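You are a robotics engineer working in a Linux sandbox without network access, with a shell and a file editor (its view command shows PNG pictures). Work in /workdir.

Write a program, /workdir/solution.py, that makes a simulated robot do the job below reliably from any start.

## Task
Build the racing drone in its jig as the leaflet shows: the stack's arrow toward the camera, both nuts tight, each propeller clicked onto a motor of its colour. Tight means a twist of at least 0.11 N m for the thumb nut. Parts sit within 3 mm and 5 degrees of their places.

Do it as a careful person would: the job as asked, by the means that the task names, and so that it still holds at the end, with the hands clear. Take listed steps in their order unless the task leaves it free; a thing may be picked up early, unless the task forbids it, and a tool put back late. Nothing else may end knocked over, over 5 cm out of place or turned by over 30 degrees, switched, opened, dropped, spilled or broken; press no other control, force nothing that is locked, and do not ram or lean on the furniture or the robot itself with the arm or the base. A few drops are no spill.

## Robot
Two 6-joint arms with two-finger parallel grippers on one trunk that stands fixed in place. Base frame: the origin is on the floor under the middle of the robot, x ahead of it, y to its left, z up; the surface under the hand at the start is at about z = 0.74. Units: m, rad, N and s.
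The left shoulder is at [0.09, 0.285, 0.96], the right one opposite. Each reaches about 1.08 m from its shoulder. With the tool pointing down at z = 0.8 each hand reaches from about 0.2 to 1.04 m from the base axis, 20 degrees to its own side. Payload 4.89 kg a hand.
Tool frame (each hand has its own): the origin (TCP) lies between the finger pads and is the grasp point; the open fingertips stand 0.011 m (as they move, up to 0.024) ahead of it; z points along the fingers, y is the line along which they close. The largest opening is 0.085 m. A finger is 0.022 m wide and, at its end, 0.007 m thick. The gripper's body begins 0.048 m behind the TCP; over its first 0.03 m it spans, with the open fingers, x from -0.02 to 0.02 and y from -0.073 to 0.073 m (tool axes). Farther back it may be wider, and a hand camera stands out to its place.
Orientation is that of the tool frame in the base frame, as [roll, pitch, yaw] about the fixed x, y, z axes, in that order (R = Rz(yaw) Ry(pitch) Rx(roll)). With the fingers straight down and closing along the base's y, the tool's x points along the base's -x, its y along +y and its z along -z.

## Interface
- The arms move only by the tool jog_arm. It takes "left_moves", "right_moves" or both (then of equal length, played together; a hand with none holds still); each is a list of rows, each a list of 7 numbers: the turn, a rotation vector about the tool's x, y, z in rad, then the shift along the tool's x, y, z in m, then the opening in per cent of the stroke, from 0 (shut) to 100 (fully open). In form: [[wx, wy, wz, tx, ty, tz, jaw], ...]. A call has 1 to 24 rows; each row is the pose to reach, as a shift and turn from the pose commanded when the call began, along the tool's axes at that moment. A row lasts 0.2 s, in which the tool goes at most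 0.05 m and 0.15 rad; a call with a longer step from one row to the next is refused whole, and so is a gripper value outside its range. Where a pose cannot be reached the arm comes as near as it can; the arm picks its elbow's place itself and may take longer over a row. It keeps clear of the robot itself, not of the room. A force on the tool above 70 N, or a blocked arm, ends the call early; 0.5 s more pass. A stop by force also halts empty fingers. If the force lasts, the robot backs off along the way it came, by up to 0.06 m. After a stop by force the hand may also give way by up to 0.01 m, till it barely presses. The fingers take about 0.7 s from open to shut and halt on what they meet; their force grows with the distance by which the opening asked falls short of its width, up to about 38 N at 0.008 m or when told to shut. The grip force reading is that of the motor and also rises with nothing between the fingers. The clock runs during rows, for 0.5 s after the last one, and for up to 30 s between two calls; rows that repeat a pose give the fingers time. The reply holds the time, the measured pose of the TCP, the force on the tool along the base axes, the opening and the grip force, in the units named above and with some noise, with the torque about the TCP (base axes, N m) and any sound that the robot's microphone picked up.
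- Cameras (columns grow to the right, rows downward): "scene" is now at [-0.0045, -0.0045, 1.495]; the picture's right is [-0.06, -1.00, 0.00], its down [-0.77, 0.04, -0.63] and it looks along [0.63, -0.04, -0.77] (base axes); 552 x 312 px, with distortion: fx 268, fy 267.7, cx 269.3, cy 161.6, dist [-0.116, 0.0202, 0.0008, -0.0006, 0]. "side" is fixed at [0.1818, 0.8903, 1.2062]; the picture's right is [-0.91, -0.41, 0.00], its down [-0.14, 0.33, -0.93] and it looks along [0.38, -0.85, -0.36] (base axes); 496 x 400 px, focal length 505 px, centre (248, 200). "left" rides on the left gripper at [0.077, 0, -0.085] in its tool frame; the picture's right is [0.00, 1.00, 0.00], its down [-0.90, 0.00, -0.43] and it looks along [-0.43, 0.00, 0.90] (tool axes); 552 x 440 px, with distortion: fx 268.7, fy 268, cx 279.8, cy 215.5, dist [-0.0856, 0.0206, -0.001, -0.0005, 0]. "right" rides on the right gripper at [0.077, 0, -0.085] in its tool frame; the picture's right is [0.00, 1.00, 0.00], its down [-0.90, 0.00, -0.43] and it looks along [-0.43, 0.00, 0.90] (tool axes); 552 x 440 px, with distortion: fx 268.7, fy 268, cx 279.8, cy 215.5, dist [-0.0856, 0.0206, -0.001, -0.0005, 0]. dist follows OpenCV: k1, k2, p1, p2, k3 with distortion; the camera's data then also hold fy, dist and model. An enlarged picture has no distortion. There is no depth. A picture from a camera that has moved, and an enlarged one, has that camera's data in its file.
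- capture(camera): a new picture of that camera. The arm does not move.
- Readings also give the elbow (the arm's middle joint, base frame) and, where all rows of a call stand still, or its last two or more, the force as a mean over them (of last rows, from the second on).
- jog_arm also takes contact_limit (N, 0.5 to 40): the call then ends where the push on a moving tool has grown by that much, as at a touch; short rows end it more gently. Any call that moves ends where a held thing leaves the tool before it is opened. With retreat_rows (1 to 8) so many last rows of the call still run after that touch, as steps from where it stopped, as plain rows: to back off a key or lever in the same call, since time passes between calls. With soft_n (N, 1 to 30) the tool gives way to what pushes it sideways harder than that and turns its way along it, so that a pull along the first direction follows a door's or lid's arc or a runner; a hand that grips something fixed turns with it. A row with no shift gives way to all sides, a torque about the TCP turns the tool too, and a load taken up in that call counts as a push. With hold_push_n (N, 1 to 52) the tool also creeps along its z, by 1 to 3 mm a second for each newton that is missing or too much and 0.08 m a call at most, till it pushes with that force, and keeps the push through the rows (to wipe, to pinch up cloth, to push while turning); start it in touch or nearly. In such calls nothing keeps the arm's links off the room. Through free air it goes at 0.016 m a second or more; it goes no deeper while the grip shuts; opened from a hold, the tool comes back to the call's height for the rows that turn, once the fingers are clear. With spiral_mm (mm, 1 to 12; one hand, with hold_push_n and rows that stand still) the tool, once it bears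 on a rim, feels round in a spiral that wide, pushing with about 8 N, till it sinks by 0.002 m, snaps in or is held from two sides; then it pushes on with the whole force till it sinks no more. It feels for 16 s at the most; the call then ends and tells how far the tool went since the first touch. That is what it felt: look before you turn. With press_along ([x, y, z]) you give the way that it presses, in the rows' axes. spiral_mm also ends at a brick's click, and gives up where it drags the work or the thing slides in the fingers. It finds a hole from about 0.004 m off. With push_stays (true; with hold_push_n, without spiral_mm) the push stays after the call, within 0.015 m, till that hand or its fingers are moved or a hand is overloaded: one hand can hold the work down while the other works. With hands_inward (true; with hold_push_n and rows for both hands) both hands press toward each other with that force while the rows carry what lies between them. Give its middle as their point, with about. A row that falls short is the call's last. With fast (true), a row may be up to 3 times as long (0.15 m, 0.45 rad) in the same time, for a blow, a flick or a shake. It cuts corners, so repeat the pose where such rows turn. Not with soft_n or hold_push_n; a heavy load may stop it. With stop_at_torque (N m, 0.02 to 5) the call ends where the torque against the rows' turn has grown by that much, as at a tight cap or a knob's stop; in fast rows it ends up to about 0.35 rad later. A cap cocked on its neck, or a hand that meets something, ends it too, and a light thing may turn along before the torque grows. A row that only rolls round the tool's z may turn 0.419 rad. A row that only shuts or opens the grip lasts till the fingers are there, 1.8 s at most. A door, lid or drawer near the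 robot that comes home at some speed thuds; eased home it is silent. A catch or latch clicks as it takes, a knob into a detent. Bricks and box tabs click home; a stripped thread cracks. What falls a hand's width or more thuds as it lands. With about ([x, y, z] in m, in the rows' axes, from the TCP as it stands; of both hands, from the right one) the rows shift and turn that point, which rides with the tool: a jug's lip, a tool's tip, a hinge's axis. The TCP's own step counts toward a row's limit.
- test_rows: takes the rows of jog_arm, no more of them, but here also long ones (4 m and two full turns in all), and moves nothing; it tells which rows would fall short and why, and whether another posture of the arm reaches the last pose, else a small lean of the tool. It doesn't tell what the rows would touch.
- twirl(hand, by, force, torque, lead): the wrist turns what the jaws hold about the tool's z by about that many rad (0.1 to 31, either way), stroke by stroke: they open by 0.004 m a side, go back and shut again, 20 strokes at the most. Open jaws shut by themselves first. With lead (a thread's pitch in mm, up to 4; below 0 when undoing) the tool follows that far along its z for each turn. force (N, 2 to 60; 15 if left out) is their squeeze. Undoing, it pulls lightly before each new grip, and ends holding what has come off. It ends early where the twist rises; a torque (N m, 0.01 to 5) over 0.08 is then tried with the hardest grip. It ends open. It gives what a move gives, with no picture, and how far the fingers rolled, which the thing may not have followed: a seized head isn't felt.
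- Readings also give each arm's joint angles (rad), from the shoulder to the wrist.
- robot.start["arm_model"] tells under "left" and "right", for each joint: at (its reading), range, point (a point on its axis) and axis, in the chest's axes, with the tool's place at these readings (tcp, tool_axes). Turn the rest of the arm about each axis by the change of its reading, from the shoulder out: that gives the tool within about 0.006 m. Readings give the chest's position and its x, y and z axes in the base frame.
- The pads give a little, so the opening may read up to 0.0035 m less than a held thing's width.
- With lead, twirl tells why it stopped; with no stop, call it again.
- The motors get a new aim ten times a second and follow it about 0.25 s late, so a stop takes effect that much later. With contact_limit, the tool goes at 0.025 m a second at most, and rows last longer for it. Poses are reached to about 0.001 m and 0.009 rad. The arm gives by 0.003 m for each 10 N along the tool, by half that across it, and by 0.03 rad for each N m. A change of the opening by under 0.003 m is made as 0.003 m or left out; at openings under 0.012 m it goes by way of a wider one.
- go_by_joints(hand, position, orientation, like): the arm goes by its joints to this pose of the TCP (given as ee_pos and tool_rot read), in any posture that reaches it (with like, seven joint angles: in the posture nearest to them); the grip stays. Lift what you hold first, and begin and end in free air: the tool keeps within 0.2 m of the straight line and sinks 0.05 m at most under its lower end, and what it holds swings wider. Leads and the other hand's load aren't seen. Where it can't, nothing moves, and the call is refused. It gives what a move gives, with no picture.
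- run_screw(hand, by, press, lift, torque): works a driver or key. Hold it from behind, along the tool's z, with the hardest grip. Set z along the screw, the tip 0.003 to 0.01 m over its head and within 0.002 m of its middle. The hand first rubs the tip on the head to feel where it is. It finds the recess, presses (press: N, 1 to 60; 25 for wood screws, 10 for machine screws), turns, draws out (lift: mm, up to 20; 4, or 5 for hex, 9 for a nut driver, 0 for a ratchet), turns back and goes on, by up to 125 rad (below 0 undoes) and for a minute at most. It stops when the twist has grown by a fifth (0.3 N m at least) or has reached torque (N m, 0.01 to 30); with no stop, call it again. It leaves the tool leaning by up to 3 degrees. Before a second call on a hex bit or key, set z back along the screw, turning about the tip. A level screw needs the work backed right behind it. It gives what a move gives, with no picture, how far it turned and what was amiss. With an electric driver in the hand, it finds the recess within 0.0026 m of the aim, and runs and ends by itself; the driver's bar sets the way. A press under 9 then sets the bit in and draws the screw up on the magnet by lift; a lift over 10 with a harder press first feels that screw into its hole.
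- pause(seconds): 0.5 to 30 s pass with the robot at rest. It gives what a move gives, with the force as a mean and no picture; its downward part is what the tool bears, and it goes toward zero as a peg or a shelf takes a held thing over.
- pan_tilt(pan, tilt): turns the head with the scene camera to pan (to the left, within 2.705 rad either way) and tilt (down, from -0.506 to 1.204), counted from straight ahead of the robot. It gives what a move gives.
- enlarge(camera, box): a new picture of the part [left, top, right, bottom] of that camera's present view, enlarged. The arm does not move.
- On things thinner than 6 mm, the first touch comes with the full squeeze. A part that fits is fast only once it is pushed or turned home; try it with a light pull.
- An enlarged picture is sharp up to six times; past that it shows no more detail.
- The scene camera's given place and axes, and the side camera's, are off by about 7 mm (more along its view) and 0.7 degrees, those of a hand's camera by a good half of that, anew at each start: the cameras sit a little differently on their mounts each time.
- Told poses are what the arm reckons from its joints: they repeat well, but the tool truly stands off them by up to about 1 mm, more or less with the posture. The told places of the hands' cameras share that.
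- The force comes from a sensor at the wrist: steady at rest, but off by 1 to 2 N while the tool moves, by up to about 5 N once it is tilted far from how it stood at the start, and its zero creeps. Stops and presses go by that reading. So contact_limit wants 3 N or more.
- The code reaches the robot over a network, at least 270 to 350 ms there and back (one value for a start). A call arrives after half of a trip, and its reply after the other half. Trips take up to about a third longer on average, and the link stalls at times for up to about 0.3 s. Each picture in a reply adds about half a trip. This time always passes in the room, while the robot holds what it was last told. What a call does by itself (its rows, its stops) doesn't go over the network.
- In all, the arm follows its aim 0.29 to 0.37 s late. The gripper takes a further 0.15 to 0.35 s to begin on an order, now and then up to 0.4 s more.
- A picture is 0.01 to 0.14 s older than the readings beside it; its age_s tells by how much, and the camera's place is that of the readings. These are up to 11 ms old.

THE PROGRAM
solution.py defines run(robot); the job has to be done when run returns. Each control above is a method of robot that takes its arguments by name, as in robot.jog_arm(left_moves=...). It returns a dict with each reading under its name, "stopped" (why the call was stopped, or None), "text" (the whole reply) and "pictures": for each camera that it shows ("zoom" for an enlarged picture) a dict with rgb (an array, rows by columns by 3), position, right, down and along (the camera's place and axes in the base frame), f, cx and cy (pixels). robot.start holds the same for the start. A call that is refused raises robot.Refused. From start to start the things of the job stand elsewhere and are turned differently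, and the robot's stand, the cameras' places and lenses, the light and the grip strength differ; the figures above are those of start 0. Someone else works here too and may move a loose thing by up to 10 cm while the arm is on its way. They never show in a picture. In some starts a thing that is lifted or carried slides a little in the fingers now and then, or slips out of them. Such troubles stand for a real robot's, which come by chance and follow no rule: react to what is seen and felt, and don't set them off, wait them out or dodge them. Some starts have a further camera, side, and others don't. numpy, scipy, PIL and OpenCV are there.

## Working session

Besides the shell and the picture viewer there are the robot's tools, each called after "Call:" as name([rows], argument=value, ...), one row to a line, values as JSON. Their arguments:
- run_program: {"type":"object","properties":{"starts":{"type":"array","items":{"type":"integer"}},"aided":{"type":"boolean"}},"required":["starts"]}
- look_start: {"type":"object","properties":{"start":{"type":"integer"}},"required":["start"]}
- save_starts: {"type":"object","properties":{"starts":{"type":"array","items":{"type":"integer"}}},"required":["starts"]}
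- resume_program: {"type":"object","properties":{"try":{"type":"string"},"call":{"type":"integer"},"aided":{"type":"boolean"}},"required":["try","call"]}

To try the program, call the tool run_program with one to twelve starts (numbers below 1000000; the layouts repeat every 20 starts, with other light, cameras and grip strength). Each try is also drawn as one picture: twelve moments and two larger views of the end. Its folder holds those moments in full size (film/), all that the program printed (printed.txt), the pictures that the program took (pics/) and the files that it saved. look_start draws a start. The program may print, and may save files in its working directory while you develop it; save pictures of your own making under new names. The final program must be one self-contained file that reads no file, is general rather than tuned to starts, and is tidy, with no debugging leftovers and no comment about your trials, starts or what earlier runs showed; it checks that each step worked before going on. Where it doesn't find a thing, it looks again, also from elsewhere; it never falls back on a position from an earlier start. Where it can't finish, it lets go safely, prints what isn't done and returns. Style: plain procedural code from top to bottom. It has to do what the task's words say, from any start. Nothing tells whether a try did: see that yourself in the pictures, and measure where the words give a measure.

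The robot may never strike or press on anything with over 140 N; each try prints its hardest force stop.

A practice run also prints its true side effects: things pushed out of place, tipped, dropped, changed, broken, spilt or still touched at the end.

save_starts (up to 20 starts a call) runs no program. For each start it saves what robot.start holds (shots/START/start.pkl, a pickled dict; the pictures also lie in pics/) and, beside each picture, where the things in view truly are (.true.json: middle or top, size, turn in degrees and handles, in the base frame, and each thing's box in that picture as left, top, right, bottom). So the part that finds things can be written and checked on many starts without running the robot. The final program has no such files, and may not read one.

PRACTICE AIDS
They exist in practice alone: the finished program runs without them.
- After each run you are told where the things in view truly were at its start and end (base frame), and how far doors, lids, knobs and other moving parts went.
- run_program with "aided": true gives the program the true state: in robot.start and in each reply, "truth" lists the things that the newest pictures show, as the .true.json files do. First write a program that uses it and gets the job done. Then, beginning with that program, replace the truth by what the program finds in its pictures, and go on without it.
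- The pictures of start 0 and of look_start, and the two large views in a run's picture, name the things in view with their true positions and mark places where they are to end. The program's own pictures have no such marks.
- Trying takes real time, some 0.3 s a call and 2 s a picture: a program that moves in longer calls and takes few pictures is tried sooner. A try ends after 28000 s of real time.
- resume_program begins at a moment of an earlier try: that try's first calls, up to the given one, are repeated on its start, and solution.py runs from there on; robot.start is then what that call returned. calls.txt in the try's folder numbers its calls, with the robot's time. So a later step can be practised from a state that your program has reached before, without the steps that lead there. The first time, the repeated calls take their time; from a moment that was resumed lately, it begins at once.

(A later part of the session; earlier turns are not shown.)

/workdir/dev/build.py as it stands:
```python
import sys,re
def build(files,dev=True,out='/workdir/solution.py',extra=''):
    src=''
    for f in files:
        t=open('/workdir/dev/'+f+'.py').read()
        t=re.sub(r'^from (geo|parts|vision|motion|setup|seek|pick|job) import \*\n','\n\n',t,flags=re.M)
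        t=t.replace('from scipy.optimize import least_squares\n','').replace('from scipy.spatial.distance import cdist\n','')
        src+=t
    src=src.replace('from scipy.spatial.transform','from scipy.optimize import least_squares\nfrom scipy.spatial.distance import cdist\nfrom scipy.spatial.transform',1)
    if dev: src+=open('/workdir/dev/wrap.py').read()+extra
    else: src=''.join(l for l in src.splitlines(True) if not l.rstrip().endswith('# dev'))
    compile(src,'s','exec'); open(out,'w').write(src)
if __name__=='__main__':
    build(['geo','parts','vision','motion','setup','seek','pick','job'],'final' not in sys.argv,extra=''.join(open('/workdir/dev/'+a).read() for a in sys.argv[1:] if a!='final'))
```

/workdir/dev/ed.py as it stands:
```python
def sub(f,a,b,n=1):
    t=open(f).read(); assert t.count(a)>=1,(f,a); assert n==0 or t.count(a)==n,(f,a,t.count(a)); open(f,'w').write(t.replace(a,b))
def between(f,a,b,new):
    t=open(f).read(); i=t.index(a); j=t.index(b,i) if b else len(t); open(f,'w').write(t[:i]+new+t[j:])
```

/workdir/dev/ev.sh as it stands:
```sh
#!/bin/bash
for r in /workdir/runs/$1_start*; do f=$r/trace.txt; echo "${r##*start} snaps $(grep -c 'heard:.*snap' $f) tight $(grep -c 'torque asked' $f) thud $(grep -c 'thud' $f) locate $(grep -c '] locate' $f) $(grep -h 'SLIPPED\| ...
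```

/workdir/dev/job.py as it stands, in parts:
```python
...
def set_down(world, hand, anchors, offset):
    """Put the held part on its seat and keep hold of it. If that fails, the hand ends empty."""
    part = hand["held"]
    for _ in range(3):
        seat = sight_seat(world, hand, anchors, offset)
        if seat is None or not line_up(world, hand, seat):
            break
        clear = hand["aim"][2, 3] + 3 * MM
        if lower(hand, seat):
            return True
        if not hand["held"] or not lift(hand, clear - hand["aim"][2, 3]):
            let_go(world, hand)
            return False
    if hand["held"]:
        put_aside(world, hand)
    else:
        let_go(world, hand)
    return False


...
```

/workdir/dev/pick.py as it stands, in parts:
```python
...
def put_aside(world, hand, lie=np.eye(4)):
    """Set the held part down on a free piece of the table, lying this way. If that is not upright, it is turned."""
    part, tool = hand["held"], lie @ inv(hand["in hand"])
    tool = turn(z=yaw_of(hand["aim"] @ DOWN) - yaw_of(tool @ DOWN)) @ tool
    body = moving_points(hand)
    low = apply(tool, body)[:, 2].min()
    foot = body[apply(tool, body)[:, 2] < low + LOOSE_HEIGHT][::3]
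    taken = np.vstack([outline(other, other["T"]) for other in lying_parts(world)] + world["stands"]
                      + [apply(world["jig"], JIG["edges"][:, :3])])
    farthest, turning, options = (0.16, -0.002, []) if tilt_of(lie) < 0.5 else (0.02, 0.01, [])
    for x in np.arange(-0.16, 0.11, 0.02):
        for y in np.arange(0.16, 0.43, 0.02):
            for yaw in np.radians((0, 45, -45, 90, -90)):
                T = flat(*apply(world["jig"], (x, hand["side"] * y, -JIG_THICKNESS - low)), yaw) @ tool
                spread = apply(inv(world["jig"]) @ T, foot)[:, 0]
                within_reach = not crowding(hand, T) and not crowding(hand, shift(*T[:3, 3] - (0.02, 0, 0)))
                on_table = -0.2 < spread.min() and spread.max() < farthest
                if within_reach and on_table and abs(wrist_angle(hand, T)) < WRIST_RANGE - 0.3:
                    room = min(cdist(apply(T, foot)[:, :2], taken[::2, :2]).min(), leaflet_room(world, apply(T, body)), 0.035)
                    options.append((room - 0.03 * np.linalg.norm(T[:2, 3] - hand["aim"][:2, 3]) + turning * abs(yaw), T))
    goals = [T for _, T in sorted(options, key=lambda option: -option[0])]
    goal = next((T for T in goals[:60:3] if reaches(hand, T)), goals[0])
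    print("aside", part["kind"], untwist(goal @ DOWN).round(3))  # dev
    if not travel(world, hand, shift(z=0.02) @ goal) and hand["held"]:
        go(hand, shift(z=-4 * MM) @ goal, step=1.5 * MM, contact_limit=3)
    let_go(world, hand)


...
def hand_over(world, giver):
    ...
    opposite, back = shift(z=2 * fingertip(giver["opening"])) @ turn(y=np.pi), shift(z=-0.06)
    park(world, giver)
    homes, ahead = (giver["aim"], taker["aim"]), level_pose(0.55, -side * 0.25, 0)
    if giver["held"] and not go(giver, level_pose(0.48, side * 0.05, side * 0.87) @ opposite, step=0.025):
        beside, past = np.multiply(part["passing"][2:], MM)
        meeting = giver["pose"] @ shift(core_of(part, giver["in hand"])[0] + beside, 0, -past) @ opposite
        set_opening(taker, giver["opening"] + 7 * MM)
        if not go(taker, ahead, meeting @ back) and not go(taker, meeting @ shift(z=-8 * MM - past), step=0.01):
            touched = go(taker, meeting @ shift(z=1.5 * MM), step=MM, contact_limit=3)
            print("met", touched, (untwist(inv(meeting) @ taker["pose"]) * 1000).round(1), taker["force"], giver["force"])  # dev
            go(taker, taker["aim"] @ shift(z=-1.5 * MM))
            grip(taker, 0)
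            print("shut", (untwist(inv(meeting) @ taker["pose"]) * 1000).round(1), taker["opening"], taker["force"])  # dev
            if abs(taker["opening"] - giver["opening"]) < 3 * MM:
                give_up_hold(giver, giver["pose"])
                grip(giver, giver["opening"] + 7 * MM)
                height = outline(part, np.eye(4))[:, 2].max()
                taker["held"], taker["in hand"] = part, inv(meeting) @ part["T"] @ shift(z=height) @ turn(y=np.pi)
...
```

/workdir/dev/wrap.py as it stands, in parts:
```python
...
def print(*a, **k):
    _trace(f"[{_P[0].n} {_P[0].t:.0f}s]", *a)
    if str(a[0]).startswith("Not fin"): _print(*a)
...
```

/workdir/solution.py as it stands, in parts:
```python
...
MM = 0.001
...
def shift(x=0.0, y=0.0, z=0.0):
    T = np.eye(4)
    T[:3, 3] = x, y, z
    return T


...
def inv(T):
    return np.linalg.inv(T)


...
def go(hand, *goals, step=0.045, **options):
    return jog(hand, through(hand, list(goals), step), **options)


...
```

```bash
cd /workdir/dev; python3 - <<'EOF'
from ed import *
sub('pick.py','''    part, tool = hand["held"], lie @ inv(hand["in hand"])
''','''    tool = lie @ inv(hand["in hand"])
''')
sub('pick.py','''print("aside", part["kind"],''','''print("aside", hand["held"]["kind"],''')
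sub('pick.py','''            touched = go(taker, meeting @ shift(z=1.5 * MM), step=MM, contact_limit=3)
            print("met", touched, ''','''            go(taker, meeting @ shift(z=1.5 * MM), step=MM, contact_limit=3)
            print("met", ''')
sub('job.py','''    """Put the held part on its seat and keep hold of it. If that fails, the hand ends empty."""
    part = hand["held"]
''','''    """Put the held part on its seat and keep hold of it. If that fails, the hand ends empty."""
''')
EOF
sed -i 's/SLIPPED\\|GONE\\|NO WAY\\|missed/SLIPPED\\|GONE\\|NO WAY\\|missed/' ev.sh
python3 t9.py 3 0 2>&1 | tail -20; python3 build.py final; md5sum ../solution.py; cp -r /workdir/dev /workdir/bak9
```

```text
0 blu:l0 red:l0 blu:l1 red:l0 mid:r0g4 sta:l0 cam:l0 top:r0 nut:r0 nut:l0 blu:r0 red:r0 red:r0 blu:r0 cpu 21 sim 433 205 worst 5 ('go_and_watch', None)
5235244daf3def8c1bb607a155099441  ../solution.py
```

Call:
run_program(starts=[104,105,106,107,108,109,110,111,112,113,114,115])

```text
start 104: the program ran to its end; ended at 1221 s after 435 calls; force stops 0; side effects: none; picture: runs/034_start104/film.png
truly, at the start (base frame, m): red motor arm middle [0.464, 0.213, 0.756], turned -101.0 degrees; blue motor arm middle [0.538, 0.381, 0.756], turned -104.0 degrees; red motor arm middle [0.599, 0.176, 0.756], turned -38.0 degrees; blue motor arm middle [0.745, 0.354, 0.756], turned -179.0 degrees; mid plate middle [0.631, -0.291, 0.766], turned 151.0 degrees; top plate middle [0.704, -0.335, 0.754], turned 151.0 degrees; flight stack middle [0.406, 0.374, 0.746], turned 13.0 degrees; flight camera middle [0.346, 0.091, 0.751], turned -179.0 degrees; red racing propeller middle [0.366, -0.256, 0.761], turned 76.0 degrees; blue racing propeller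 middle [0.45, -0.283, 0.761], turned 69.0 degrees; red racing propeller middle [0.408, -0.269, 0.761], turned 74.0 degrees; blue racing propeller middle [0.492, -0.296, 0.761], turned 72.0 degrees; thumb nut middle [0.335, -0.027, 0.746], turned -55.0 degrees; thumb nut middle [0.528, -0.364, 0.746], turned 144.0 degrees; plate rest middle [0.663, -0.312, 0.746], turned -119.0 degrees; bottom plate middle [0.522, -0.035, 0.776], turned -90.0 degrees
truly, at the end (base frame, m): red motor arm middle [0.474, 0.02, 0.771], turned 134.0 degrees; blue motor arm middle [0.474, -0.09, 0.771], turned -134.0 degrees; red motor arm middle [0.582, -0.088, 0.771], turned -44.0 degrees; blue motor arm middle [0.581, 0.02, 0.771], turned 45.0 degrees; mid plate middle [0.524, -0.035, 0.775], turned -90.0 degrees; top plate middle [0.527, -0.035, 0.792], turned 90.0 degrees; flight stack middle [0.527, -0.035, 0.77], turned -90.0 degrees; flight camera middle [0.463, -0.036, 0.775], turned -90.0 degrees; red racing propeller middle [0.438, 0.056, 0.785], turned -38.0 degrees; blue racing propeller middle [0.617, 0.056, 0.785], turned 52.0 degrees; red racing propeller middle [0.619, -0.124, 0.785], turned -44.0 degrees; blue racing propeller middle [0.438, -0.127, 0.785], turned 46.0 degrees; thumb nut middle [0.567, -0.034, 0.798], turned -66.0 degrees; thumb nut middle [0.487, -0.035, 0.798], turned 70.0 degrees; shirt tub middle [0.482, -0.815, 0.782], turned -180.0 degrees; propeller stand middle [0.43, -0.276, 0.751], turned -108.0 degrees
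The blue arm is fitted.
The red arm is fitted.
The blue arm is fitted.
The red arm is fitted.
The mid plate is fitted.
The stack is fitted.
Looking for the camera.
The camera is fitted.
The top plate is fitted.
The nut is fitted.
The nut is fitted.
The blue propeller is fitted.
The red propeller is fitted.
The red propeller is fitted.
The blue propeller is fitted.
The drone is built.

start 105: the program ran to its end; ended at 1133 s after 389 calls; force stops 0; side effects: none; picture: runs/034_start105/film.png
truly, at the start (base frame, m): red motor arm middle [0.544, 0.3, 0.756], turned 162.0 degrees; blue motor arm middle [0.392, 0.153, 0.756], turned 90.0 degrees; red motor arm middle [0.351, 0.316, 0.756], turned -167.0 degrees; blue motor arm middle [0.447, 0.161, 0.756], turned 96.0 degrees; mid plate middle [0.579, -0.368, 0.766], turned -180.0 degrees; top plate middle [0.664, -0.371, 0.754], turned -180.0 degrees; flight stack middle [0.321, 0.164, 0.746], turned -90.0 degrees; flight camera middle [0.551, 0.15, 0.751], turned -93.0 degrees; red racing propeller middle [0.347, -0.412, 0.761], turned 109.0 degrees; blue racing propeller middle [0.432, -0.39, 0.761], turned 102.0 degrees; red racing propeller middle [0.39, -0.401, 0.761], turned 107.0 degrees; blue racing propeller middle [0.475, -0.379, 0.761], turned 105.0 degrees; thumb nut middle [0.471, 0.059, 0.746], turned -59.0 degrees; thumb nut middle [0.569, -0.263, 0.746], turned 85.0 degrees; plate rest middle [0.617, -0.371, 0.746], turned -90.0 degrees; racing drone leaflet middle [0.712, -0.04, 0.873], turned -91.0 degrees
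truly, at the end (base frame, m): red motor arm middle [0.532, -0.138, 0.771], turned -44.0 degrees; blue motor arm middle [0.424, -0.139, 0.771], turned -135.0 degrees; red motor arm middle [0.423, -0.032, 0.771], turned 136.0 degrees; blue motor arm middle [0.532, -0.031, 0.771], turned 45.0 degrees; mid plate middle [0.474, -0.085, 0.775], turned -90.0 degrees; top plate middle [0.477, -0.085, 0.792], turned -90.0 degrees; flight stack middle [0.477, -0.086, 0.77], turned -90.0 degrees; flight camera middle [0.413, -0.086, 0.775], turned -90.0 degrees; red racing propeller middle [0.569, -0.174, 0.785], turned 137.0 degrees; blue racing propeller middle [0.568, 0.005, 0.785], turned -135.0 degrees; red racing propeller middle [0.385, 0.004, 0.785], turned 136.0 degrees; blue racing propeller middle [0.388, -0.176, 0.785], turned -130.0 degrees; thumb nut middle [0.517, -0.085, 0.798], turned -42.0 degrees; thumb nut middle [0.437, -0.085, 0.798], turned 56.0 degrees; propeller stand middle [0.411, -0.395, 0.751], turned -75.0 degrees; shirt tub middle [0.432, -0.865, 0.782], turned -180.0 degrees
The blue arm is fitted.
The red arm is fitted.
The blue arm is fitted.
The red arm is fitted.
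The mid plate is fitted.
The stack is fitted.
The camera is fitted.
The top plate is fitted.
The nut is fitted.
The nut is fitted.
The blue propeller is fitted.
The red propeller is fitted.
The red propeller is fitted.
The blue propeller is fitted.
The drone is built.

start 106: the program ran to its end; ended at 1095 s after 394 calls; force stops 0; side effects: none; picture: runs/034_start106/film.png
truly, at the start (base frame, m): red motor arm middle [0.338, 0.15, 0.756], turned 74.0 degrees; blue motor arm middle [0.401, 0.378, 0.756], turned -143.0 degrees; red motor arm middle [0.712, 0.343, 0.756], turned -118.0 degrees; blue motor arm middle [0.467, 0.201, 0.756], turned -50.0 degrees; mid plate middle [0.61, -0.358, 0.766], turned 42.0 degrees; top plate middle [0.677, -0.299, 0.754], turned -152.0 degrees; flight stack middle [0.356, 0.006, 0.746], turned -131.0 degrees; flight camera middle [0.586, 0.123, 0.751], turned -59.0 degrees; red racing propeller middle [0.367, -0.305, 0.761], turned 94.0 degrees; blue racing propeller middle [0.455, -0.305, 0.761], turned 87.0 degrees; red racing propeller middle [0.411, -0.305, 0.761], turned 92.0 degrees; blue racing propeller middle [0.499, -0.305, 0.761], turned 90.0 degrees; thumb nut middle [0.514, -0.201, 0.746], turned -50.0 degrees; thumb nut middle [0.656, 0.088, 0.746], turned -21.0 degrees; bottom plate middle [0.522, -0.035, 0.776], turned -90.0 degrees; plate rest middle [0.636, -0.321, 0.746], turned -62.0 degrees
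truly, at the end (base frame, m): red motor arm middle [0.582, -0.089, 0.771], turned -45.0 degrees; blue motor arm middle [0.582, 0.019, 0.771], turned 45.0 degrees; red motor arm middle [0.473, 0.018, 0.771], turned 136.0 degrees; blue motor arm middle [0.473, -0.088, 0.771], turned -136.0 degrees; mid plate middle [0.524, -0.035, 0.775], turned -90.0 degrees; top plate middle [0.527, -0.035, 0.792], turned -90.0 degrees; flight stack middle [0.527, -0.035, 0.77], turned -90.0 degrees; flight camera middle [0.463, -0.035, 0.775], turned -90.0 degrees; red racing propeller middle [0.435, 0.054, 0.785], turned 137.0 degrees; blue racing propeller middle [0.436, -0.124, 0.785], turned 44.0 degrees; red racing propeller middle [0.618, -0.126, 0.785], turned 136.0 degrees; blue racing propeller middle [0.618, 0.055, 0.785], turned -136.0 degrees; thumb nut middle [0.487, -0.035, 0.798], turned -76.0 degrees; thumb nut middle [0.567, -0.035, 0.798], turned -58.0 degrees; shirt tub middle [0.482, -0.815, 0.782], turned -180.0 degrees; propeller stand middle [0.433, -0.305, 0.751], turned -90.0 degrees
The blue arm is fitted.
The red arm is fitted.
The blue arm is fitted.
The red arm is fitted.
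The mid plate is fitted.
The stack is fitted.
The camera is fitted.
The top plate is fitted.
The nut is fitted.
The nut is fitted.
The blue propeller is fitted.
The red propeller is fitted.
The red propeller is fitted.
The blue propeller is fitted.
The drone is built.

start 107: the program ran to its end; ended at 1134 s after 389 calls; force stops 0; side effects: none; picture: runs/034_start107/film.png
truly, at the start (base frame, m): red motor arm middle [0.651, 0.314, 0.756], turned -17.0 degrees; blue motor arm middle [0.359, 0.331, 0.756], turned 171.0 degrees; red motor arm middle [0.501, 0.188, 0.756], turned 70.0 degrees; blue motor arm middle [0.323, 0.215, 0.756], turned -105.0 degrees; mid plate middle [0.594, -0.348, 0.766], turned -2.0 degrees; top plate middle [0.702, -0.309, 0.754], turned 175.0 degrees; flight stack middle [0.594, 0.229, 0.746], turned -90.0 degrees; flight camera middle [0.407, 0.248, 0.751], turned 89.0 degrees; red racing propeller middle [0.329, -0.295, 0.761], turned 87.0 degrees; blue racing propeller middle [0.416, -0.306, 0.761], turned 80.0 degrees; red racing propeller middle [0.372, -0.3, 0.761], turned 85.0 degrees; blue racing propeller middle [0.46, -0.311, 0.761], turned 83.0 degrees; thumb nut middle [0.309, -0.073, 0.746], turned 46.0 degrees; thumb nut middle [0.306, -0.111, 0.746], turned 4.0 degrees; bottom plate middle [0.472, -0.035, 0.776], turned -90.0 degrees; racing drone leaflet middle [0.761, 0.015, 0.873], turned -90.0 degrees
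truly, at the end (base frame, m): red motor arm middle [0.531, -0.089, 0.771], turned -45.0 degrees; blue motor arm middle [0.531, 0.019, 0.771], turned 45.0 degrees; red motor arm middle [0.423, 0.018, 0.771], turned 136.0 degrees; blue motor arm middle [0.423, -0.089, 0.771], turned -136.0 degrees; mid plate middle [0.474, -0.036, 0.775], turned -90.0 degrees; top plate middle [0.478, -0.035, 0.792], turned 89.0 degrees; flight stack middle [0.477, -0.036, 0.77], turned -91.0 degrees; flight camera middle [0.413, -0.036, 0.775], turned -89.0 degrees; red racing propeller middle [0.568, -0.126, 0.785], turned -45.0 degrees; blue racing propeller middle [0.567, 0.056, 0.785], turned 45.0 degrees; red racing propeller middle [0.386, 0.054, 0.785], turned -44.0 degrees; blue racing propeller middle [0.386, -0.124, 0.785], turned 44.0 degrees; thumb nut middle [0.517, -0.035, 0.798], turned 5.0 degrees; thumb nut middle [0.437, -0.035, 0.798], turned -63.0 degrees; shirt tub middle [0.432, -0.815, 0.782], turned -180.0 degrees; propeller stand middle [0.397, -0.303, 0.751], turned -97.0 degrees
The blue arm is fitted.
The red arm is fitted.
The blue arm is fitted.
The red arm is fitted.
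The mid plate is fitted.
The stack is fitted.
The camera is fitted.
The top plate is fitted.
The nut is fitted.
The nut is fitted.
The blue propeller is fitted.
The red propeller is fitted.
The red propeller is fitted.
The blue propeller is fitted.
The drone is built.

start 108: the program ran to its end; ended at 1186 s after 422 calls; force stops 0; side effects: none; picture: runs/034_start108/film.png
truly, at the start (base frame, m): red motor arm middle [0.391, 0.072, 0.756], turned 49.0 degrees; blue motor arm middle [0.49, 0.327, 0.756], turned -42.0 degrees; red motor arm middle [0.581, 0.136, 0.756], turned 83.0 degrees; blue motor arm middle [0.509, 0.148, 0.756], turned 94.0 degrees; mid plate middle [0.663, -0.087, 0.763], turned -8.0 degrees; top plate middle [0.675, -0.355, 0.754], turned 178.0 degrees; flight stack middle [0.661, 0.32, 0.746], turned 130.0 degrees; flight camera middle [0.673, 0.064, 0.751], turned 12.0 degrees; red racing propeller middle [0.362, -0.307, 0.761], turned 79.0 degrees; blue racing propeller middle [0.447, -0.329, 0.761], turned 72.0 degrees; red racing propeller middle [0.404, -0.318, 0.761], turned 77.0 degrees; blue racing propeller middle [0.489, -0.34, 0.761], turned 75.0 degrees; thumb nut middle [0.35, -0.192, 0.746], turned -38.0 degrees; thumb nut middle [0.437, -0.457, 0.746], turned -142.0 degrees; plate rest middle [0.628, -0.353, 0.746], turned -92.0 degrees; racing drone leaflet middle [0.817, -0.031, 0.873], turned -90.0 degrees
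truly, at the end (base frame, m): red motor arm middle [0.582, -0.139, 0.771], turned -45.0 degrees; blue motor arm middle [0.473, -0.139, 0.771], turned -135.0 degrees; red motor arm middle [0.473, -0.031, 0.771], turned 135.0 degrees; blue motor arm middle [0.582, -0.031, 0.771], turned 45.0 degrees; mid plate middle [0.524, -0.085, 0.775], turned -90.0 degrees; top plate middle [0.527, -0.085, 0.792], turned -90.0 degrees; flight stack middle [0.527, -0.085, 0.77], turned -90.0 degrees; flight camera middle [0.463, -0.085, 0.775], turned -90.0 degrees; red racing propeller middle [0.618, -0.175, 0.785], turned -45.0 degrees; blue racing propeller middle [0.619, 0.005, 0.785], turned 44.0 degrees; red racing propeller middle [0.437, 0.006, 0.785], turned -45.0 degrees; blue racing propeller middle [0.437, -0.175, 0.785], turned 44.0 degrees; thumb nut middle [0.567, -0.085, 0.798], turned -66.0 degrees; thumb nut middle [0.487, -0.085, 0.798], turned -151.0 degrees; shirt tub middle [0.482, -0.865, 0.782], turned -180.0 degrees; propeller stand middle [0.426, -0.323, 0.751], turned -105.0 degrees
The blue arm is fitted.
The red arm is fitted.
The blue arm is fitted.
The red arm is fitted.
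Looking for the mid plate.
The mid plate is fitted.
The stack is fitted.
The camera is fitted.
The top plate is fitted.
The nut is fitted.
The nut is fitted.
The blue propeller is fitted.
The red propeller is fitted.
The red propeller is fitted.
The blue propeller is fitted.
The drone is built.

start 109: the program ran to its end; ended at 1161 s after 389 calls; force stops 0; side effects: none; picture: runs/034_start109/film.png
truly, at the start (base frame, m): red motor arm middle [0.601, 0.33, 0.756], turned -175.0 degrees; blue motor arm middle [0.489, 0.106, 0.756], turned 171.0 degrees; red motor arm middle [0.63, 0.216, 0.756], turned -38.0 degrees; blue motor arm middle [0.456, 0.249, 0.756], turned -6.0 degrees; mid plate middle [0.551, -0.378, 0.766], turned 179.0 degrees; top plate middle [0.636, -0.382, 0.754], turned 179.0 degrees; flight stack middle [0.625, 0.069, 0.746], turned -13.0 degrees; flight camera middle [0.333, 0.142, 0.751], turned -130.0 degrees; red racing propeller middle [0.301, -0.277, 0.761], turned 97.0 degrees; blue racing propeller middle [0.388, -0.272, 0.761], turned 90.0 degrees; red racing propeller middle [0.345, -0.275, 0.761], turned 95.0 degrees; blue racing propeller middle [0.432, -0.27, 0.761], turned 93.0 degrees; thumb nut middle [0.335, 0.213, 0.746], turned -20.0 degrees; thumb nut middle [0.384, 0.141, 0.746], turned -151.0 degrees; racing drone leaflet middle [0.769, -0.086, 0.873], turned -90.0 degrees; bottom plate middle [0.472, -0.085, 0.776], turned -90.0 degrees
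truly, at the end (base frame, m): red motor arm middle [0.423, -0.032, 0.771], turned 136.0 degrees; blue motor arm middle [0.531, -0.031, 0.771], turned 45.0 degrees; red motor arm middle [0.531, -0.139, 0.771], turned -46.0 degrees; blue motor arm middle [0.423, -0.138, 0.771], turned -135.0 degrees; mid plate middle [0.474, -0.085, 0.775], turned -90.0 degrees; top plate middle [0.478, -0.085, 0.792], turned -90.0 degrees; flight stack middle [0.477, -0.085, 0.77], turned -90.0 degrees; flight camera middle [0.413, -0.084, 0.775], turned -90.0 degrees; red racing propeller middle [0.567, -0.176, 0.785], turned 135.0 degrees; blue racing propeller middle [0.568, 0.006, 0.785], turned 46.0 degrees; red racing propeller middle [0.385, 0.004, 0.785], turned 136.0 degrees; blue racing propeller middle [0.386, -0.175, 0.785], turned -137.0 degrees; thumb nut middle [0.517, -0.085, 0.798], turned -106.0 degrees; thumb nut middle [0.437, -0.085, 0.798], turned 173.0 degrees; shirt tub middle [0.432, -0.865, 0.782], turned -180.0 degrees; plate rest middle [0.589, -0.382, 0.746], turned -91.0 degrees
The blue arm is fitted.
The red arm is fitted.
The blue arm is fitted.
The red arm is fitted.
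The mid plate is fitted.
The stack is fitted.
The camera is fitted.
The top plate is fitted.
The nut is fitted.
The nut is fitted.
The blue propeller is fitted.
The red propeller is fitted.
The red propeller is fitted.
The blue propeller is fitted.
The drone is built.

start 110: the program ran to its end; ended at 1172 s after 416 calls; force stops 0; side effects: none; picture: runs/034_start110/film.png
truly, at the start (base frame, m): red motor arm middle [0.533, 0.094, 0.756], turned 171.0 degrees; blue motor arm middle [0.457, 0.233, 0.756], turned 48.0 degrees; red motor arm middle [0.757, 0.271, 0.756], turned -106.0 degrees; blue motor arm middle [0.498, 0.027, 0.756], turned 0.0 degrees; mid plate middle [0.583, -0.267, 0.764], turned -75.0 degrees; top plate middle [0.714, -0.39, 0.754], turned -177.0 degrees; flight stack middle [0.652, 0.111, 0.746], turned -124.0 degrees; flight camera middle [0.67, 0.044, 0.751], turned -176.0 degrees; red racing propeller middle [0.421, -0.39, 0.761], turned 94.0 degrees; blue racing propeller middle [0.509, -0.39, 0.761], turned 87.0 degrees; red racing propeller middle [0.465, -0.39, 0.761], turned 92.0 degrees; blue racing propeller middle [0.553, -0.39, 0.761], turned 90.0 degrees; thumb nut middle [0.387, -0.18, 0.746], turned 29.0 degrees; thumb nut middle [0.386, -0.296, 0.746], turned 11.0 degrees; plate rest middle [0.667, -0.393, 0.746], turned -87.0 degrees; propeller stand middle [0.487, -0.39, 0.751], turned -90.0 degrees
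truly, at the end (base frame, m): red motor arm middle [0.523, -0.081, 0.771], turned 135.0 degrees; blue motor arm middle [0.632, -0.082, 0.771], turned 45.0 degrees; red motor arm middle [0.631, -0.19, 0.771], turned -46.0 degrees; blue motor arm middle [0.523, -0.189, 0.771], turned -135.0 degrees; mid plate middle [0.574, -0.136, 0.775], turned -90.0 degrees; top plate middle [0.577, -0.136, 0.792], turned -90.0 degrees; flight stack middle [0.577, -0.136, 0.77], turned -90.0 degrees; flight camera middle [0.513, -0.136, 0.775], turned -90.0 degrees; red racing propeller middle [0.487, -0.044, 0.785], turned 135.0 degrees; blue racing propeller middle [0.486, -0.225, 0.785], turned -136.0 degrees; red racing propeller middle [0.667, -0.226, 0.785], turned 134.0 degrees; blue racing propeller middle [0.668, -0.045, 0.785], turned -136.0 degrees; thumb nut middle [0.617, -0.135, 0.798], turned -32.0 degrees; thumb nut middle [0.537, -0.135, 0.798], turned -73.0 degrees; propeller stand middle [0.487, -0.39, 0.751], turned -90.0 degrees; plate rest middle [0.667, -0.393, 0.746], turned -87.0 degrees
The blue arm is fitted.
The red arm is fitted.
The blue arm is fitted.
The red arm is fitted.
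Looking for the mid plate.
The mid plate is fitted.
The stack is fitted.
The camera is fitted.
The top plate is fitted.
The nut is fitted.
The nut is fitted.
The blue propeller is fitted.
The red propeller is fitted.
The red propeller is fitted.
The blue propeller is fitted.
The drone is built.

start 111: the program ran to its end; ended at 1148 s after 401 calls; force stops 0; side effects: none; picture: runs/034_start111/film.png
truly, at the start (base frame, m): red motor arm middle [0.397, 0.256, 0.756], turned 112.0 degrees; blue motor arm middle [0.69, 0.338, 0.756], turned -16.0 degrees; red motor arm middle [0.642, 0.255, 0.756], turned 10.0 degrees; blue motor arm middle [0.577, 0.446, 0.756], turned -98.0 degrees; mid plate middle [0.683, -0.252, 0.766], turned 168.0 degrees; top plate middle [0.765, -0.273, 0.754], turned 168.0 degrees; flight stack middle [0.524, 0.288, 0.746], turned 85.0 degrees; flight camera middle [0.719, 0.167, 0.751], turned 12.0 degrees; red racing propeller middle [0.465, -0.245, 0.761], turned 71.0 degrees; blue racing propeller middle [0.546, -0.28, 0.761], turned 64.0 degrees; red racing propeller middle [0.506, -0.263, 0.761], turned 69.0 degrees; blue racing propeller middle [0.586, -0.298, 0.761], turned 67.0 degrees; thumb nut middle [0.565, 0.184, 0.746], turned -112.0 degrees; thumb nut middle [0.391, -0.202, 0.746], turned -111.0 degrees; bottom plate middle [0.572, 0.015, 0.776], turned -90.0 degrees; racing drone leaflet middle [0.861, 0.065, 0.873], turned -90.0 degrees
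truly, at the end (base frame, m): red motor arm middle [0.523, 0.069, 0.771], turned 135.0 degrees; blue motor arm middle [0.523, -0.038, 0.771], turned -135.0 degrees; red motor arm middle [0.631, -0.039, 0.771], turned -46.0 degrees; blue motor arm middle [0.632, 0.069, 0.771], turned 44.0 degrees; mid plate middle [0.574, 0.015, 0.775], turned -91.0 degrees; top plate middle [0.577, 0.015, 0.792], turned 90.0 degrees; flight stack middle [0.577, 0.015, 0.77], turned -91.0 degrees; flight camera middle [0.513, 0.016, 0.775], turned -90.0 degrees; red racing propeller middle [0.486, 0.105, 0.785], turned -45.0 degrees; blue racing propeller middle [0.669, 0.105, 0.785], turned 44.0 degrees; red racing propeller middle [0.667, -0.076, 0.785], turned -45.0 degrees; blue racing propeller middle [0.487, -0.075, 0.785], turned 45.0 degrees; thumb nut middle [0.617, 0.015, 0.798], turned 174.0 degrees; thumb nut middle [0.537, 0.015, 0.798], turned -150.0 degrees; shirt tub middle [0.532, -0.765, 0.782], turned -180.0 degrees; propeller stand middle [0.526, -0.272, 0.751], turned -113.0 degrees
The blue arm is fitted.
The red arm is fitted.
The blue arm is fitted.
The red arm is fitted.
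The mid plate is fitted.
The stack is fitted.
The camera is fitted.
The top plate is fitted.
The nut is fitted.
The nut is fitted.
The blue propeller is fitted.
The red propeller is fitted.
The red propeller is fitted.
The blue propeller is fitted.
The drone is built.

start 112: the program ran to its end; ended at 1175 s after 398 calls; force stops 0; side effects: none; picture: runs/034_start112/film.png
truly, at the start (base frame, m): red motor arm middle [0.344, 0.063, 0.756], turned 80.0 degrees; blue motor arm middle [0.357, 0.257, 0.756], turned -64.0 degrees; red motor arm middle [0.53, 0.126, 0.756], turned 87.0 degrees; blue motor arm middle [0.644, 0.253, 0.756], turned -158.0 degrees; mid plate middle [0.524, -0.323, 0.763], turned -173.0 degrees; top plate middle [0.636, -0.358, 0.754], turned -160.0 degrees; flight stack middle [0.611, 0.131, 0.746], turned -49.0 degrees; flight camera middle [0.615, 0.062, 0.751], turned -119.0 degrees; red racing propeller middle [0.315, -0.354, 0.761], turned 125.0 degrees; blue racing propeller middle [0.39, -0.308, 0.761], turned 118.0 degrees; red racing propeller middle [0.352, -0.331, 0.761], turned 123.0 degrees; blue racing propeller middle [0.428, -0.285, 0.761], turned 121.0 degrees; thumb nut middle [0.413, 0.12, 0.746], turned 171.0 degrees; thumb nut middle [0.349, 0.159, 0.746], turned -134.0 degrees; bottom plate middle [0.472, -0.085, 0.776], turned -90.0 degrees; plate rest middle [0.592, -0.374, 0.746], turned -70.0 degrees
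truly, at the end (base frame, m): red motor arm middle [0.423, -0.032, 0.771], turned 136.0 degrees; blue motor arm middle [0.423, -0.139, 0.771], turned -136.0 degrees; red motor arm middle [0.531, -0.139, 0.771], turned -45.0 degrees; blue motor arm middle [0.531, -0.031, 0.771], turned 45.0 degrees; mid plate middle [0.474, -0.085, 0.775], turned -90.0 degrees; top plate middle [0.478, -0.086, 0.792], turned -90.0 degrees; flight stack middle [0.477, -0.085, 0.77], turned -90.0 degrees; flight camera middle [0.413, -0.086, 0.775], turned -90.0 degrees; red racing propeller middle [0.568, -0.176, 0.785], turned 135.0 degrees; blue racing propeller middle [0.567, 0.006, 0.785], turned -135.0 degrees; red racing propeller middle [0.386, 0.004, 0.785], turned 140.0 degrees; blue racing propeller middle [0.386, -0.175, 0.785], turned -136.0 degrees; thumb nut middle [0.517, -0.085, 0.798], turned -179.0 degrees; thumb nut middle [0.437, -0.085, 0.798], turned 151.0 degrees; shirt tub middle [0.432, -0.865, 0.782], turned -180.0 degrees; plate rest middle [0.592, -0.374, 0.746], turned -70.0 degrees
Looking for the blue arm.
The blue arm is fitted.
The red arm is fitted.
The blue arm is fitted.
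The red arm is fitted.
The mid plate is fitted.
The stack is fitted.
The camera is fitted.
The top plate is fitted.
The nut is fitted.
The nut is fitted.
The blue propeller is fitted.
The red propeller is fitted.
The red propeller is fitted.
The blue propeller is fitted.
The drone is built.

start 113: the program ran to its end; ended at 1221 s after 455 calls; force stops 0; side effects: none; picture: runs/034_start113/film.png
truly, at the start (base frame, m): red motor arm middle [0.268, 0.09, 0.756], turned 98.0 degrees; blue motor arm middle [0.334, 0.228, 0.756], turned 22.0 degrees; red motor arm middle [0.445, 0.081, 0.756], turned -92.0 degrees; blue motor arm middle [0.355, 0.093, 0.756], turned 107.0 degrees; mid plate middle [0.264, -0.16, 0.761], turned -150.0 degrees; top plate middle [0.594, -0.413, 0.754], turned -160.0 degrees; flight stack middle [0.505, 0.071, 0.746], turned -27.0 degrees; flight camera middle [0.585, 0.159, 0.751], turned -40.0 degrees; red racing propeller middle [0.282, -0.418, 0.761], turned 72.0 degrees; blue racing propeller middle [0.363, -0.451, 0.761], turned 65.0 degrees; red racing propeller middle [0.322, -0.434, 0.761], turned 70.0 degrees; blue racing propeller middle [0.404, -0.467, 0.761], turned 68.0 degrees; thumb nut middle [0.482, -0.296, 0.746], turned -48.0 degrees; thumb nut middle [0.236, -0.297, 0.746], turned 143.0 degrees; plate rest middle [0.55, -0.429, 0.746], turned -70.0 degrees; racing drone leaflet middle [0.711, -0.085, 0.873], turned -90.0 degrees
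truly, at the end (base frame, m): red motor arm middle [0.373, -0.082, 0.771], turned 136.0 degrees; blue motor arm middle [0.373, -0.189, 0.771], turned -135.0 degrees; red motor arm middle [0.482, -0.189, 0.771], turned -45.0 degrees; blue motor arm middle [0.481, -0.081, 0.771], turned 45.0 degrees; mid plate middle [0.424, -0.135, 0.775], turned -90.0 degrees; top plate middle [0.427, -0.135, 0.792], turned -90.0 degrees; flight stack middle [0.427, -0.136, 0.77], turned -90.0 degrees; flight camera middle [0.363, -0.135, 0.775], turned -90.0 degrees; red racing propeller middle [0.518, -0.225, 0.785], turned 136.0 degrees; blue racing propeller middle [0.337, -0.225, 0.785], turned -135.0 degrees; red racing propeller middle [0.336, -0.046, 0.785], turned 136.0 degrees; blue racing propeller middle [0.518, -0.044, 0.785], turned -135.0 degrees; thumb nut middle [0.387, -0.135, 0.798], turned -35.0 degrees; thumb nut middle [0.467, -0.135, 0.798], turned -162.0 degrees; propeller stand middle [0.342, -0.442, 0.751], turned -112.0 degrees; plate rest middle [0.55, -0.429, 0.746], turned -70.0 degrees
The blue arm is fitted.
The red arm is fitted.
The blue arm is fitted.
The red arm is fitted.
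Looking for the mid plate.
The mid plate is fitted.
The stack is fitted.
The camera is fitted.
The top plate is fitted.
The nut is fitted.
Looking for the nut.
The nut is fitted.
The blue propeller is fitted.
The red propeller is fitted.
The red propeller is fitted.
The blue propeller is fitted.
The drone is built.

start 114: the program ran to its end; ended at 1259 s after 458 calls; force stops 0; side effects: none; picture: runs/034_start114/film.png
truly, at the start (base frame, m): red motor arm middle [0.318, 0.037, 0.756], turned 27.0 degrees; blue motor arm middle [0.357, 0.231, 0.756], turned 84.0 degrees; red motor arm middle [0.532, 0.163, 0.756], turned 83.0 degrees; blue motor arm middle [0.433, 0.133, 0.756], turned -93.0 degrees; mid plate middle [0.628, -0.376, 0.765], turned -8.0 degrees; top plate middle [0.722, -0.336, 0.754], turned 169.0 degrees; flight stack middle [0.553, 0.305, 0.746], turned -14.0 degrees; flight camera middle [0.46, 0.278, 0.751], turned -31.0 degrees; red racing propeller middle [0.299, -0.275, 0.761], turned 78.0 degrees; blue racing propeller middle [0.384, -0.299, 0.761], turned 71.0 degrees; red racing propeller middle [0.341, -0.287, 0.761], turned 76.0 degrees; blue racing propeller middle [0.426, -0.311, 0.761], turned 74.0 degrees; thumb nut middle [0.299, -0.381, 0.746], turned -103.0 degrees; thumb nut middle [0.567, 0.064, 0.746], turned 112.0 degrees; plate rest middle [0.676, -0.327, 0.746], turned -101.0 degrees; racing drone leaflet middle [0.762, -0.037, 0.873], turned -91.0 degrees
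truly, at the end (base frame, m): red motor arm middle [0.532, -0.139, 0.771], turned -45.0 degrees; blue motor arm middle [0.532, -0.031, 0.771], turned 45.0 degrees; red motor arm middle [0.423, -0.032, 0.771], turned 136.0 degrees; blue motor arm middle [0.423, -0.138, 0.771], turned -136.0 degrees; mid plate middle [0.474, -0.085, 0.775], turned -90.0 degrees; top plate middle [0.477, -0.085, 0.792], turned 90.0 degrees; flight stack middle [0.477, -0.085, 0.77], turned -90.0 degrees; flight camera middle [0.413, -0.085, 0.775], turned -90.0 degrees; red racing propeller middle [0.568, -0.175, 0.785], turned -45.0 degrees; blue racing propeller middle [0.568, 0.006, 0.785], turned 45.0 degrees; red racing propeller middle [0.385, 0.004, 0.785], turned -44.0 degrees; blue racing propeller middle [0.386, -0.174, 0.785], turned 44.0 degrees; thumb nut middle [0.517, -0.085, 0.798], turned -81.0 degrees; thumb nut middle [0.437, -0.085, 0.798], turned 43.0 degrees; shirt tub middle [0.432, -0.865, 0.782], turned -180.0 degrees; propeller stand middle [0.362, -0.293, 0.751], turned -106.0 degrees
The blue arm is fitted.
The red arm is fitted.
The blue arm has left the fingers.
Looking for the blue arm.
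The blue arm is fitted.
The red arm is fitted.
The mid plate is fitted.
The stack is fitted.
The camera is fitted.
The top plate is fitted.
The nut is fitted.
Looking for the nut.
The nut is fitted.
The blue propeller is fitted.
The red propeller is fitted.
The red propeller is fitted.
The blue propeller is fitted.
The drone is built.

start 115: the program ran to its end; ended at 1164 s after 407 calls; force stops 0; side effects: none; picture: runs/034_start115/film.png
truly, at the start (base frame, m): red motor arm middle [0.385, 0.271, 0.756], turned 1.0 degrees; blue motor arm middle [0.649, 0.205, 0.756], turned 103.0 degrees; red motor arm middle [0.741, 0.375, 0.756], turned -172.0 degrees; blue motor arm middle [0.398, 0.195, 0.756], turned 25.0 degrees; mid plate middle [0.748, -0.278, 0.754], turned -171.0 degrees; top plate middle [0.664, -0.276, 0.754], turned -171.0 degrees; flight stack middle [0.616, 0.342, 0.746], turned -179.0 degrees; flight camera middle [0.577, 0.192, 0.751], turned -118.0 degrees; red racing propeller middle [0.372, -0.118, 0.761], turned 61.0 degrees; blue racing propeller middle [0.445, -0.166, 0.761], turned 54.0 degrees; red racing propeller middle [0.408, -0.142, 0.761], turned 59.0 degrees; blue racing propeller middle [0.482, -0.19, 0.761], turned 57.0 degrees; thumb nut middle [0.548, 0.256, 0.746], turned 42.0 degrees; thumb nut middle [0.526, 0.2, 0.746], turned 28.0 degrees; bottom plate middle [0.522, 0.015, 0.776], turned -90.0 degrees; racing drone leaflet middle [0.813, 0.049, 0.873], turned -91.0 degrees
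truly, at the end (base frame, m): red motor arm middle [0.582, -0.039, 0.771], turned -45.0 degrees; blue motor arm middle [0.582, 0.07, 0.771], turned 45.0 degrees; red motor arm middle [0.473, 0.068, 0.771], turned 136.0 degrees; blue motor arm middle [0.474, -0.039, 0.771], turned -135.0 degrees; mid plate middle [0.524, 0.015, 0.775], turned -90.0 degrees; top plate middle [0.527, 0.015, 0.792], turned -90.0 degrees; flight stack middle [0.527, 0.015, 0.77], turned -90.0 degrees; flight camera middle [0.463, 0.015, 0.775], turned -90.0 degrees; red racing propeller middle [0.435, 0.104, 0.785], turned -44.0 degrees; blue racing propeller middle [0.618, 0.106, 0.785], turned 46.0 degrees; red racing propeller middle [0.618, -0.075, 0.785], turned -44.0 degrees; blue racing propeller middle [0.437, -0.075, 0.785], turned 45.0 degrees; thumb nut middle [0.487, 0.015, 0.798], turned -66.0 degrees; thumb nut middle [0.567, 0.015, 0.798], turned 28.0 degrees; shirt tub middle [0.482, -0.765, 0.782], turned -180.0 degrees; plate rest middle [0.617, -0.283, 0.746], turned -81.0 degrees
The blue arm is fitted.
The red arm is fitted.
The blue arm is fitted.
The red arm is fitted.
The mid plate is fitted.
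The stack is fitted.
The camera is fitted.
The top plate is fitted.
The nut is fitted.
The nut is fitted.
The blue propeller is fitted.
The red propeller is fitted.
Looking for the red propeller.
The red propeller is fitted.
The blue propeller is fitted.
The drone is built.
```

View /workdir/runs/034_start104/film.png

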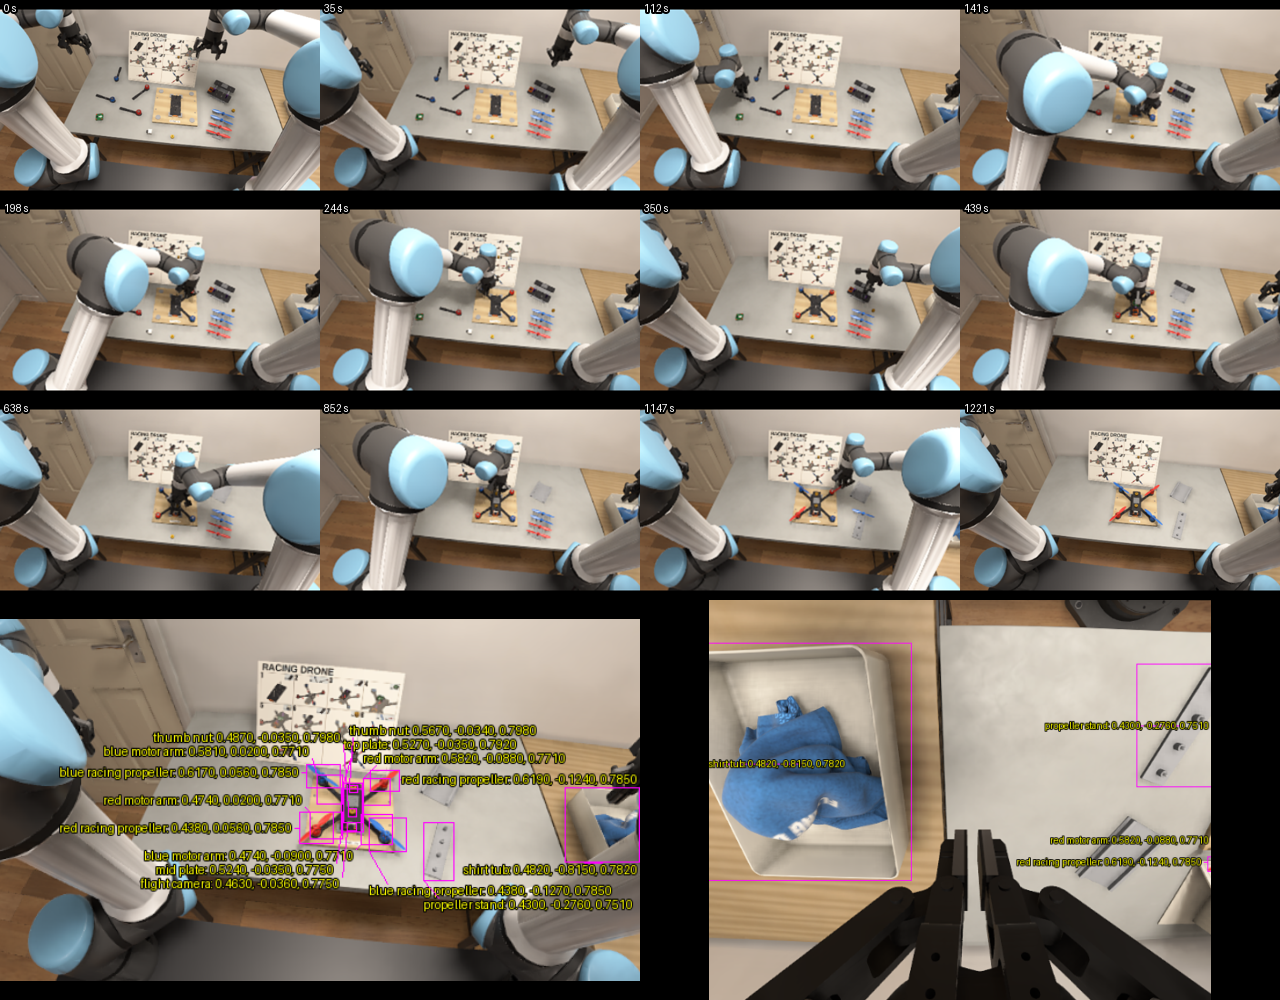

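```bash
cd /workdir; md5sum solution.py runs/034_start104/solution.py; ls runs/034_start104 runs/034_start104/film | head -40; ls runs/034_start104/pics | tail -30; ls runs/034_start104/pics | wc -l; ls shots | head -3; ls shots/1000 shots/1000/pics 2>/dev/null
```

```text
5235244daf3def8c1bb607a155099441  solution.py
5235244daf3def8c1bb607a155099441  runs/034_start104/solution.py
runs/034_start104:
calls.txt
film
film.png
pics
printed.txt
solution.py

runs/034_start104/film:
00_0s.png
01_35s.png
02_112s.png
03_141s.png
04_198s.png
05_244s.png
06_350s.png
07_439s.png
08_638s.png
09_852s.png
10_1147s.png
11_1221s.png
404_right.json
404_right.png
410_zoom.json
410_zoom.png
413_zoom.json
413_zoom.png
414_zoom.json
414_zoom.png
417_zoom.json
417_zoom.png
434_right.json
434_right.png
439_zoom.json
439_zoom.png
443_zoom.json
443_zoom.png
444_zoom.json
444_zoom.png
447_zoom.json
447_zoom.png
460_right.json
460_right.png
465_zoom.json
465_zoom.png
468_zoom.json
468_zoom.png
469_zoom.json
469_zoom.png
472_zoom.json
472_zoom.png
220
0
1
10
shots/1000:
pics
start.pkl

shots/1000/pics:
000_left.json
000_left.png
000_left.true.json
000_right.json
000_right.png
000_right.true.json
000_scene.json
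000_scene.png
000_scene.true.json
000_side.json
000_side.png
000_side.true.json
```

```bash
cd /workdir; ls *.png 2>/dev/null | head; ls runs | head -20; ls runs/034_start104/pics | grep png | tail -26 | tr '\n' ' '; python3 - <<'EOF'
import cv2,glob,numpy as np
fs=sorted(glob.glob('/workdir/runs/034_start104/pics/*.png'))[-20:]
t=[cv2.putText(cv2.resize(cv2.imread(f),(380,303)),f.split('/')[-1][:-4],(4,18),0,0.6,(0,0,255),2) for f in fs]
cv2.imwrite('/tmp/m4.png',np.vstack([np.hstack(t[i:i+5]) for i in range(0,20,5)]))
EOF
cat shots/1000/pics/000_scene.true.json | head -60
```

```text
002_start8
003_start8
004_start0
005_start16
006_start16
007_start13
007_start2
007_start8
008_start0
008_start5
008_start6
009_start0
009_start13
009_start15
009_start2
009_start5
009_start8
010_start13
011_start13
012_start0
345_zoom.png 348_zoom.png 349_zoom.png 352_zoom.png 367_zoom.png 369_zoom.png 373_right.png 379_zoom.png 382_zoom.png 383_zoom.png 386_zoom.png 404_right.png 410_zoom.png 413_zoom.png 414_zoom.png 417_zoom.png 434_right.png 439_zoom.png 443_zoom.png 444_zoom.png 447_zoom.png 460_right.png 465_zoom.png 468_zoom.png 469_zoom.png 472_zoom.png {"time_s": 0.0, "things": [{"name": "red motor arm", "centre": [0.447, 0.276, 0.756], "size": [0.132, 0.029, 0.033], "yaw": 100.0, "tilt": 0, "foot_top_z": [0.74, 0.773], "box": [195, 182, 233, 192]}, {"name": "blue motor arm", "centre": [0.572, 0.277, 0.756], "size": [0.132, 0.029, 0.033], "yaw": 79.0, "tilt": 0, "foot_top_z": [0.74, 0.773], "box": [207, 152, 239, 168]}, {"name": "red motor arm", "centre": [0.647, 0.276, 0.756], "size": [0.132, 0.029, 0.033], "yaw": 74.0, "tilt": 0, "foot_top_z": [0.74, 0.773], "box": [214, 137, 243, 154]}, {"name": "blue motor arm", "centre": [0.612, 0.168, 0.756], "size": [0.132, 0.029, 0.033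], "yaw": 179.0, "tilt": 0, "foot_top_z": [0.74, 0.773], "box": [246, 144, 258, 171]}, {"name": "mid plate", "centre": [0.748, -0.232, 0.766], "size": [0.058, 0.138, 0.029], "yaw": 155.0, "tilt": 7, "foot_top_z": [0.743, 0.79], "box": [338, 132, 375, 151]}, {"name": "top plate", "centre": [0.823, -0.233, 0.754], "size": [0.044, 0.132, 0.005], "yaw": 152.0, "tilt": 0, "foot_top_z": [0.752, 0.757], "box": [339, 119, 371, 138]}, {"name": "flight stack", "centre": [0.731, 0.32, 0.746], "size": [0.039, 0.039, 0.012], "yaw": -130.0, "tilt": 0, "foot_top_z": [0.74, 0.751], "box": [218, 126, 229, 136]}, {"name": "flight camera", "centre": [0.731, 0.41, 0.751], "size": [0.022, 0.028, 0.022], "yaw": -21.0, "tilt": 0, "foot_top_z": [0.74, 0.762], "box": [199, 123, 207, 131]}, {"name": "red racing propeller", "centre": [0.491, -0.209, 0.761], "size": [0.127, 0.015, 0.01], "yaw": 84.0, "tilt": 0, "foot_top_z": [0.756, 0.766], "box": [337, 188, 373, 197]}, {"name": "blue racing propeller", "centre": [0.578, -0.224, 0.761], "size": [0.127, 0.015, 0.01], "yaw": 77.0, "tilt": 0, "foot_top_z": [0.756, 0.766], "box": [341, 167, 375, 178]}, {"name": "red racing propeller", "centre": [0.535, -0.217, 0.761], "size": [0.127, 0.015, 0.01], "yaw": 82.0, "tilt": 0, "foot_top_z": [0.756, 0.766], "box": [339, 177, 374, 187]}, {"name": "blue racing propeller", "centre": [0.621, -0.232, 0.761], "size": [0.127, 0.015, 0.01], "yaw": 80.0, "tilt": 0, "foot_top_z": [0.756, 0.766], "box": [343, 159, 376, 169]}, {"name": "thumb nut", "centre": [0.499, 0.175, 0.746], "size": [0.018, 0.018, 0.012], "yaw": -96.0, "tilt": 0, "foot_top_z": [0.74, 0.752]}, {"name": "thumb nut", "centre": [0.581, -0.322, 0.746], "size": [0.018, 0.018, 0.012], "yaw": -139.0, "tilt": 0, "foot_top_z": [0.74, 0.752]}, {"name": "propeller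 stand", "centre": [0.556, -0.221, 0.751], "size": [0.044, 0.17, 0.022], "yaw": -100.0, "tilt": 0, "foot_top_z": [0.74, 0.762], "box": [346, 164, 364, 202]}, {"name": "bottom plate", "centre": [0.621, 0.015, 0.776], "size": [0.058, 0.143, 0.049], "yaw": -90.0, "tilt": 0, "foot_top_z": [0.752, 0.801], "box": [283, 140, 302, 173]}]}
```

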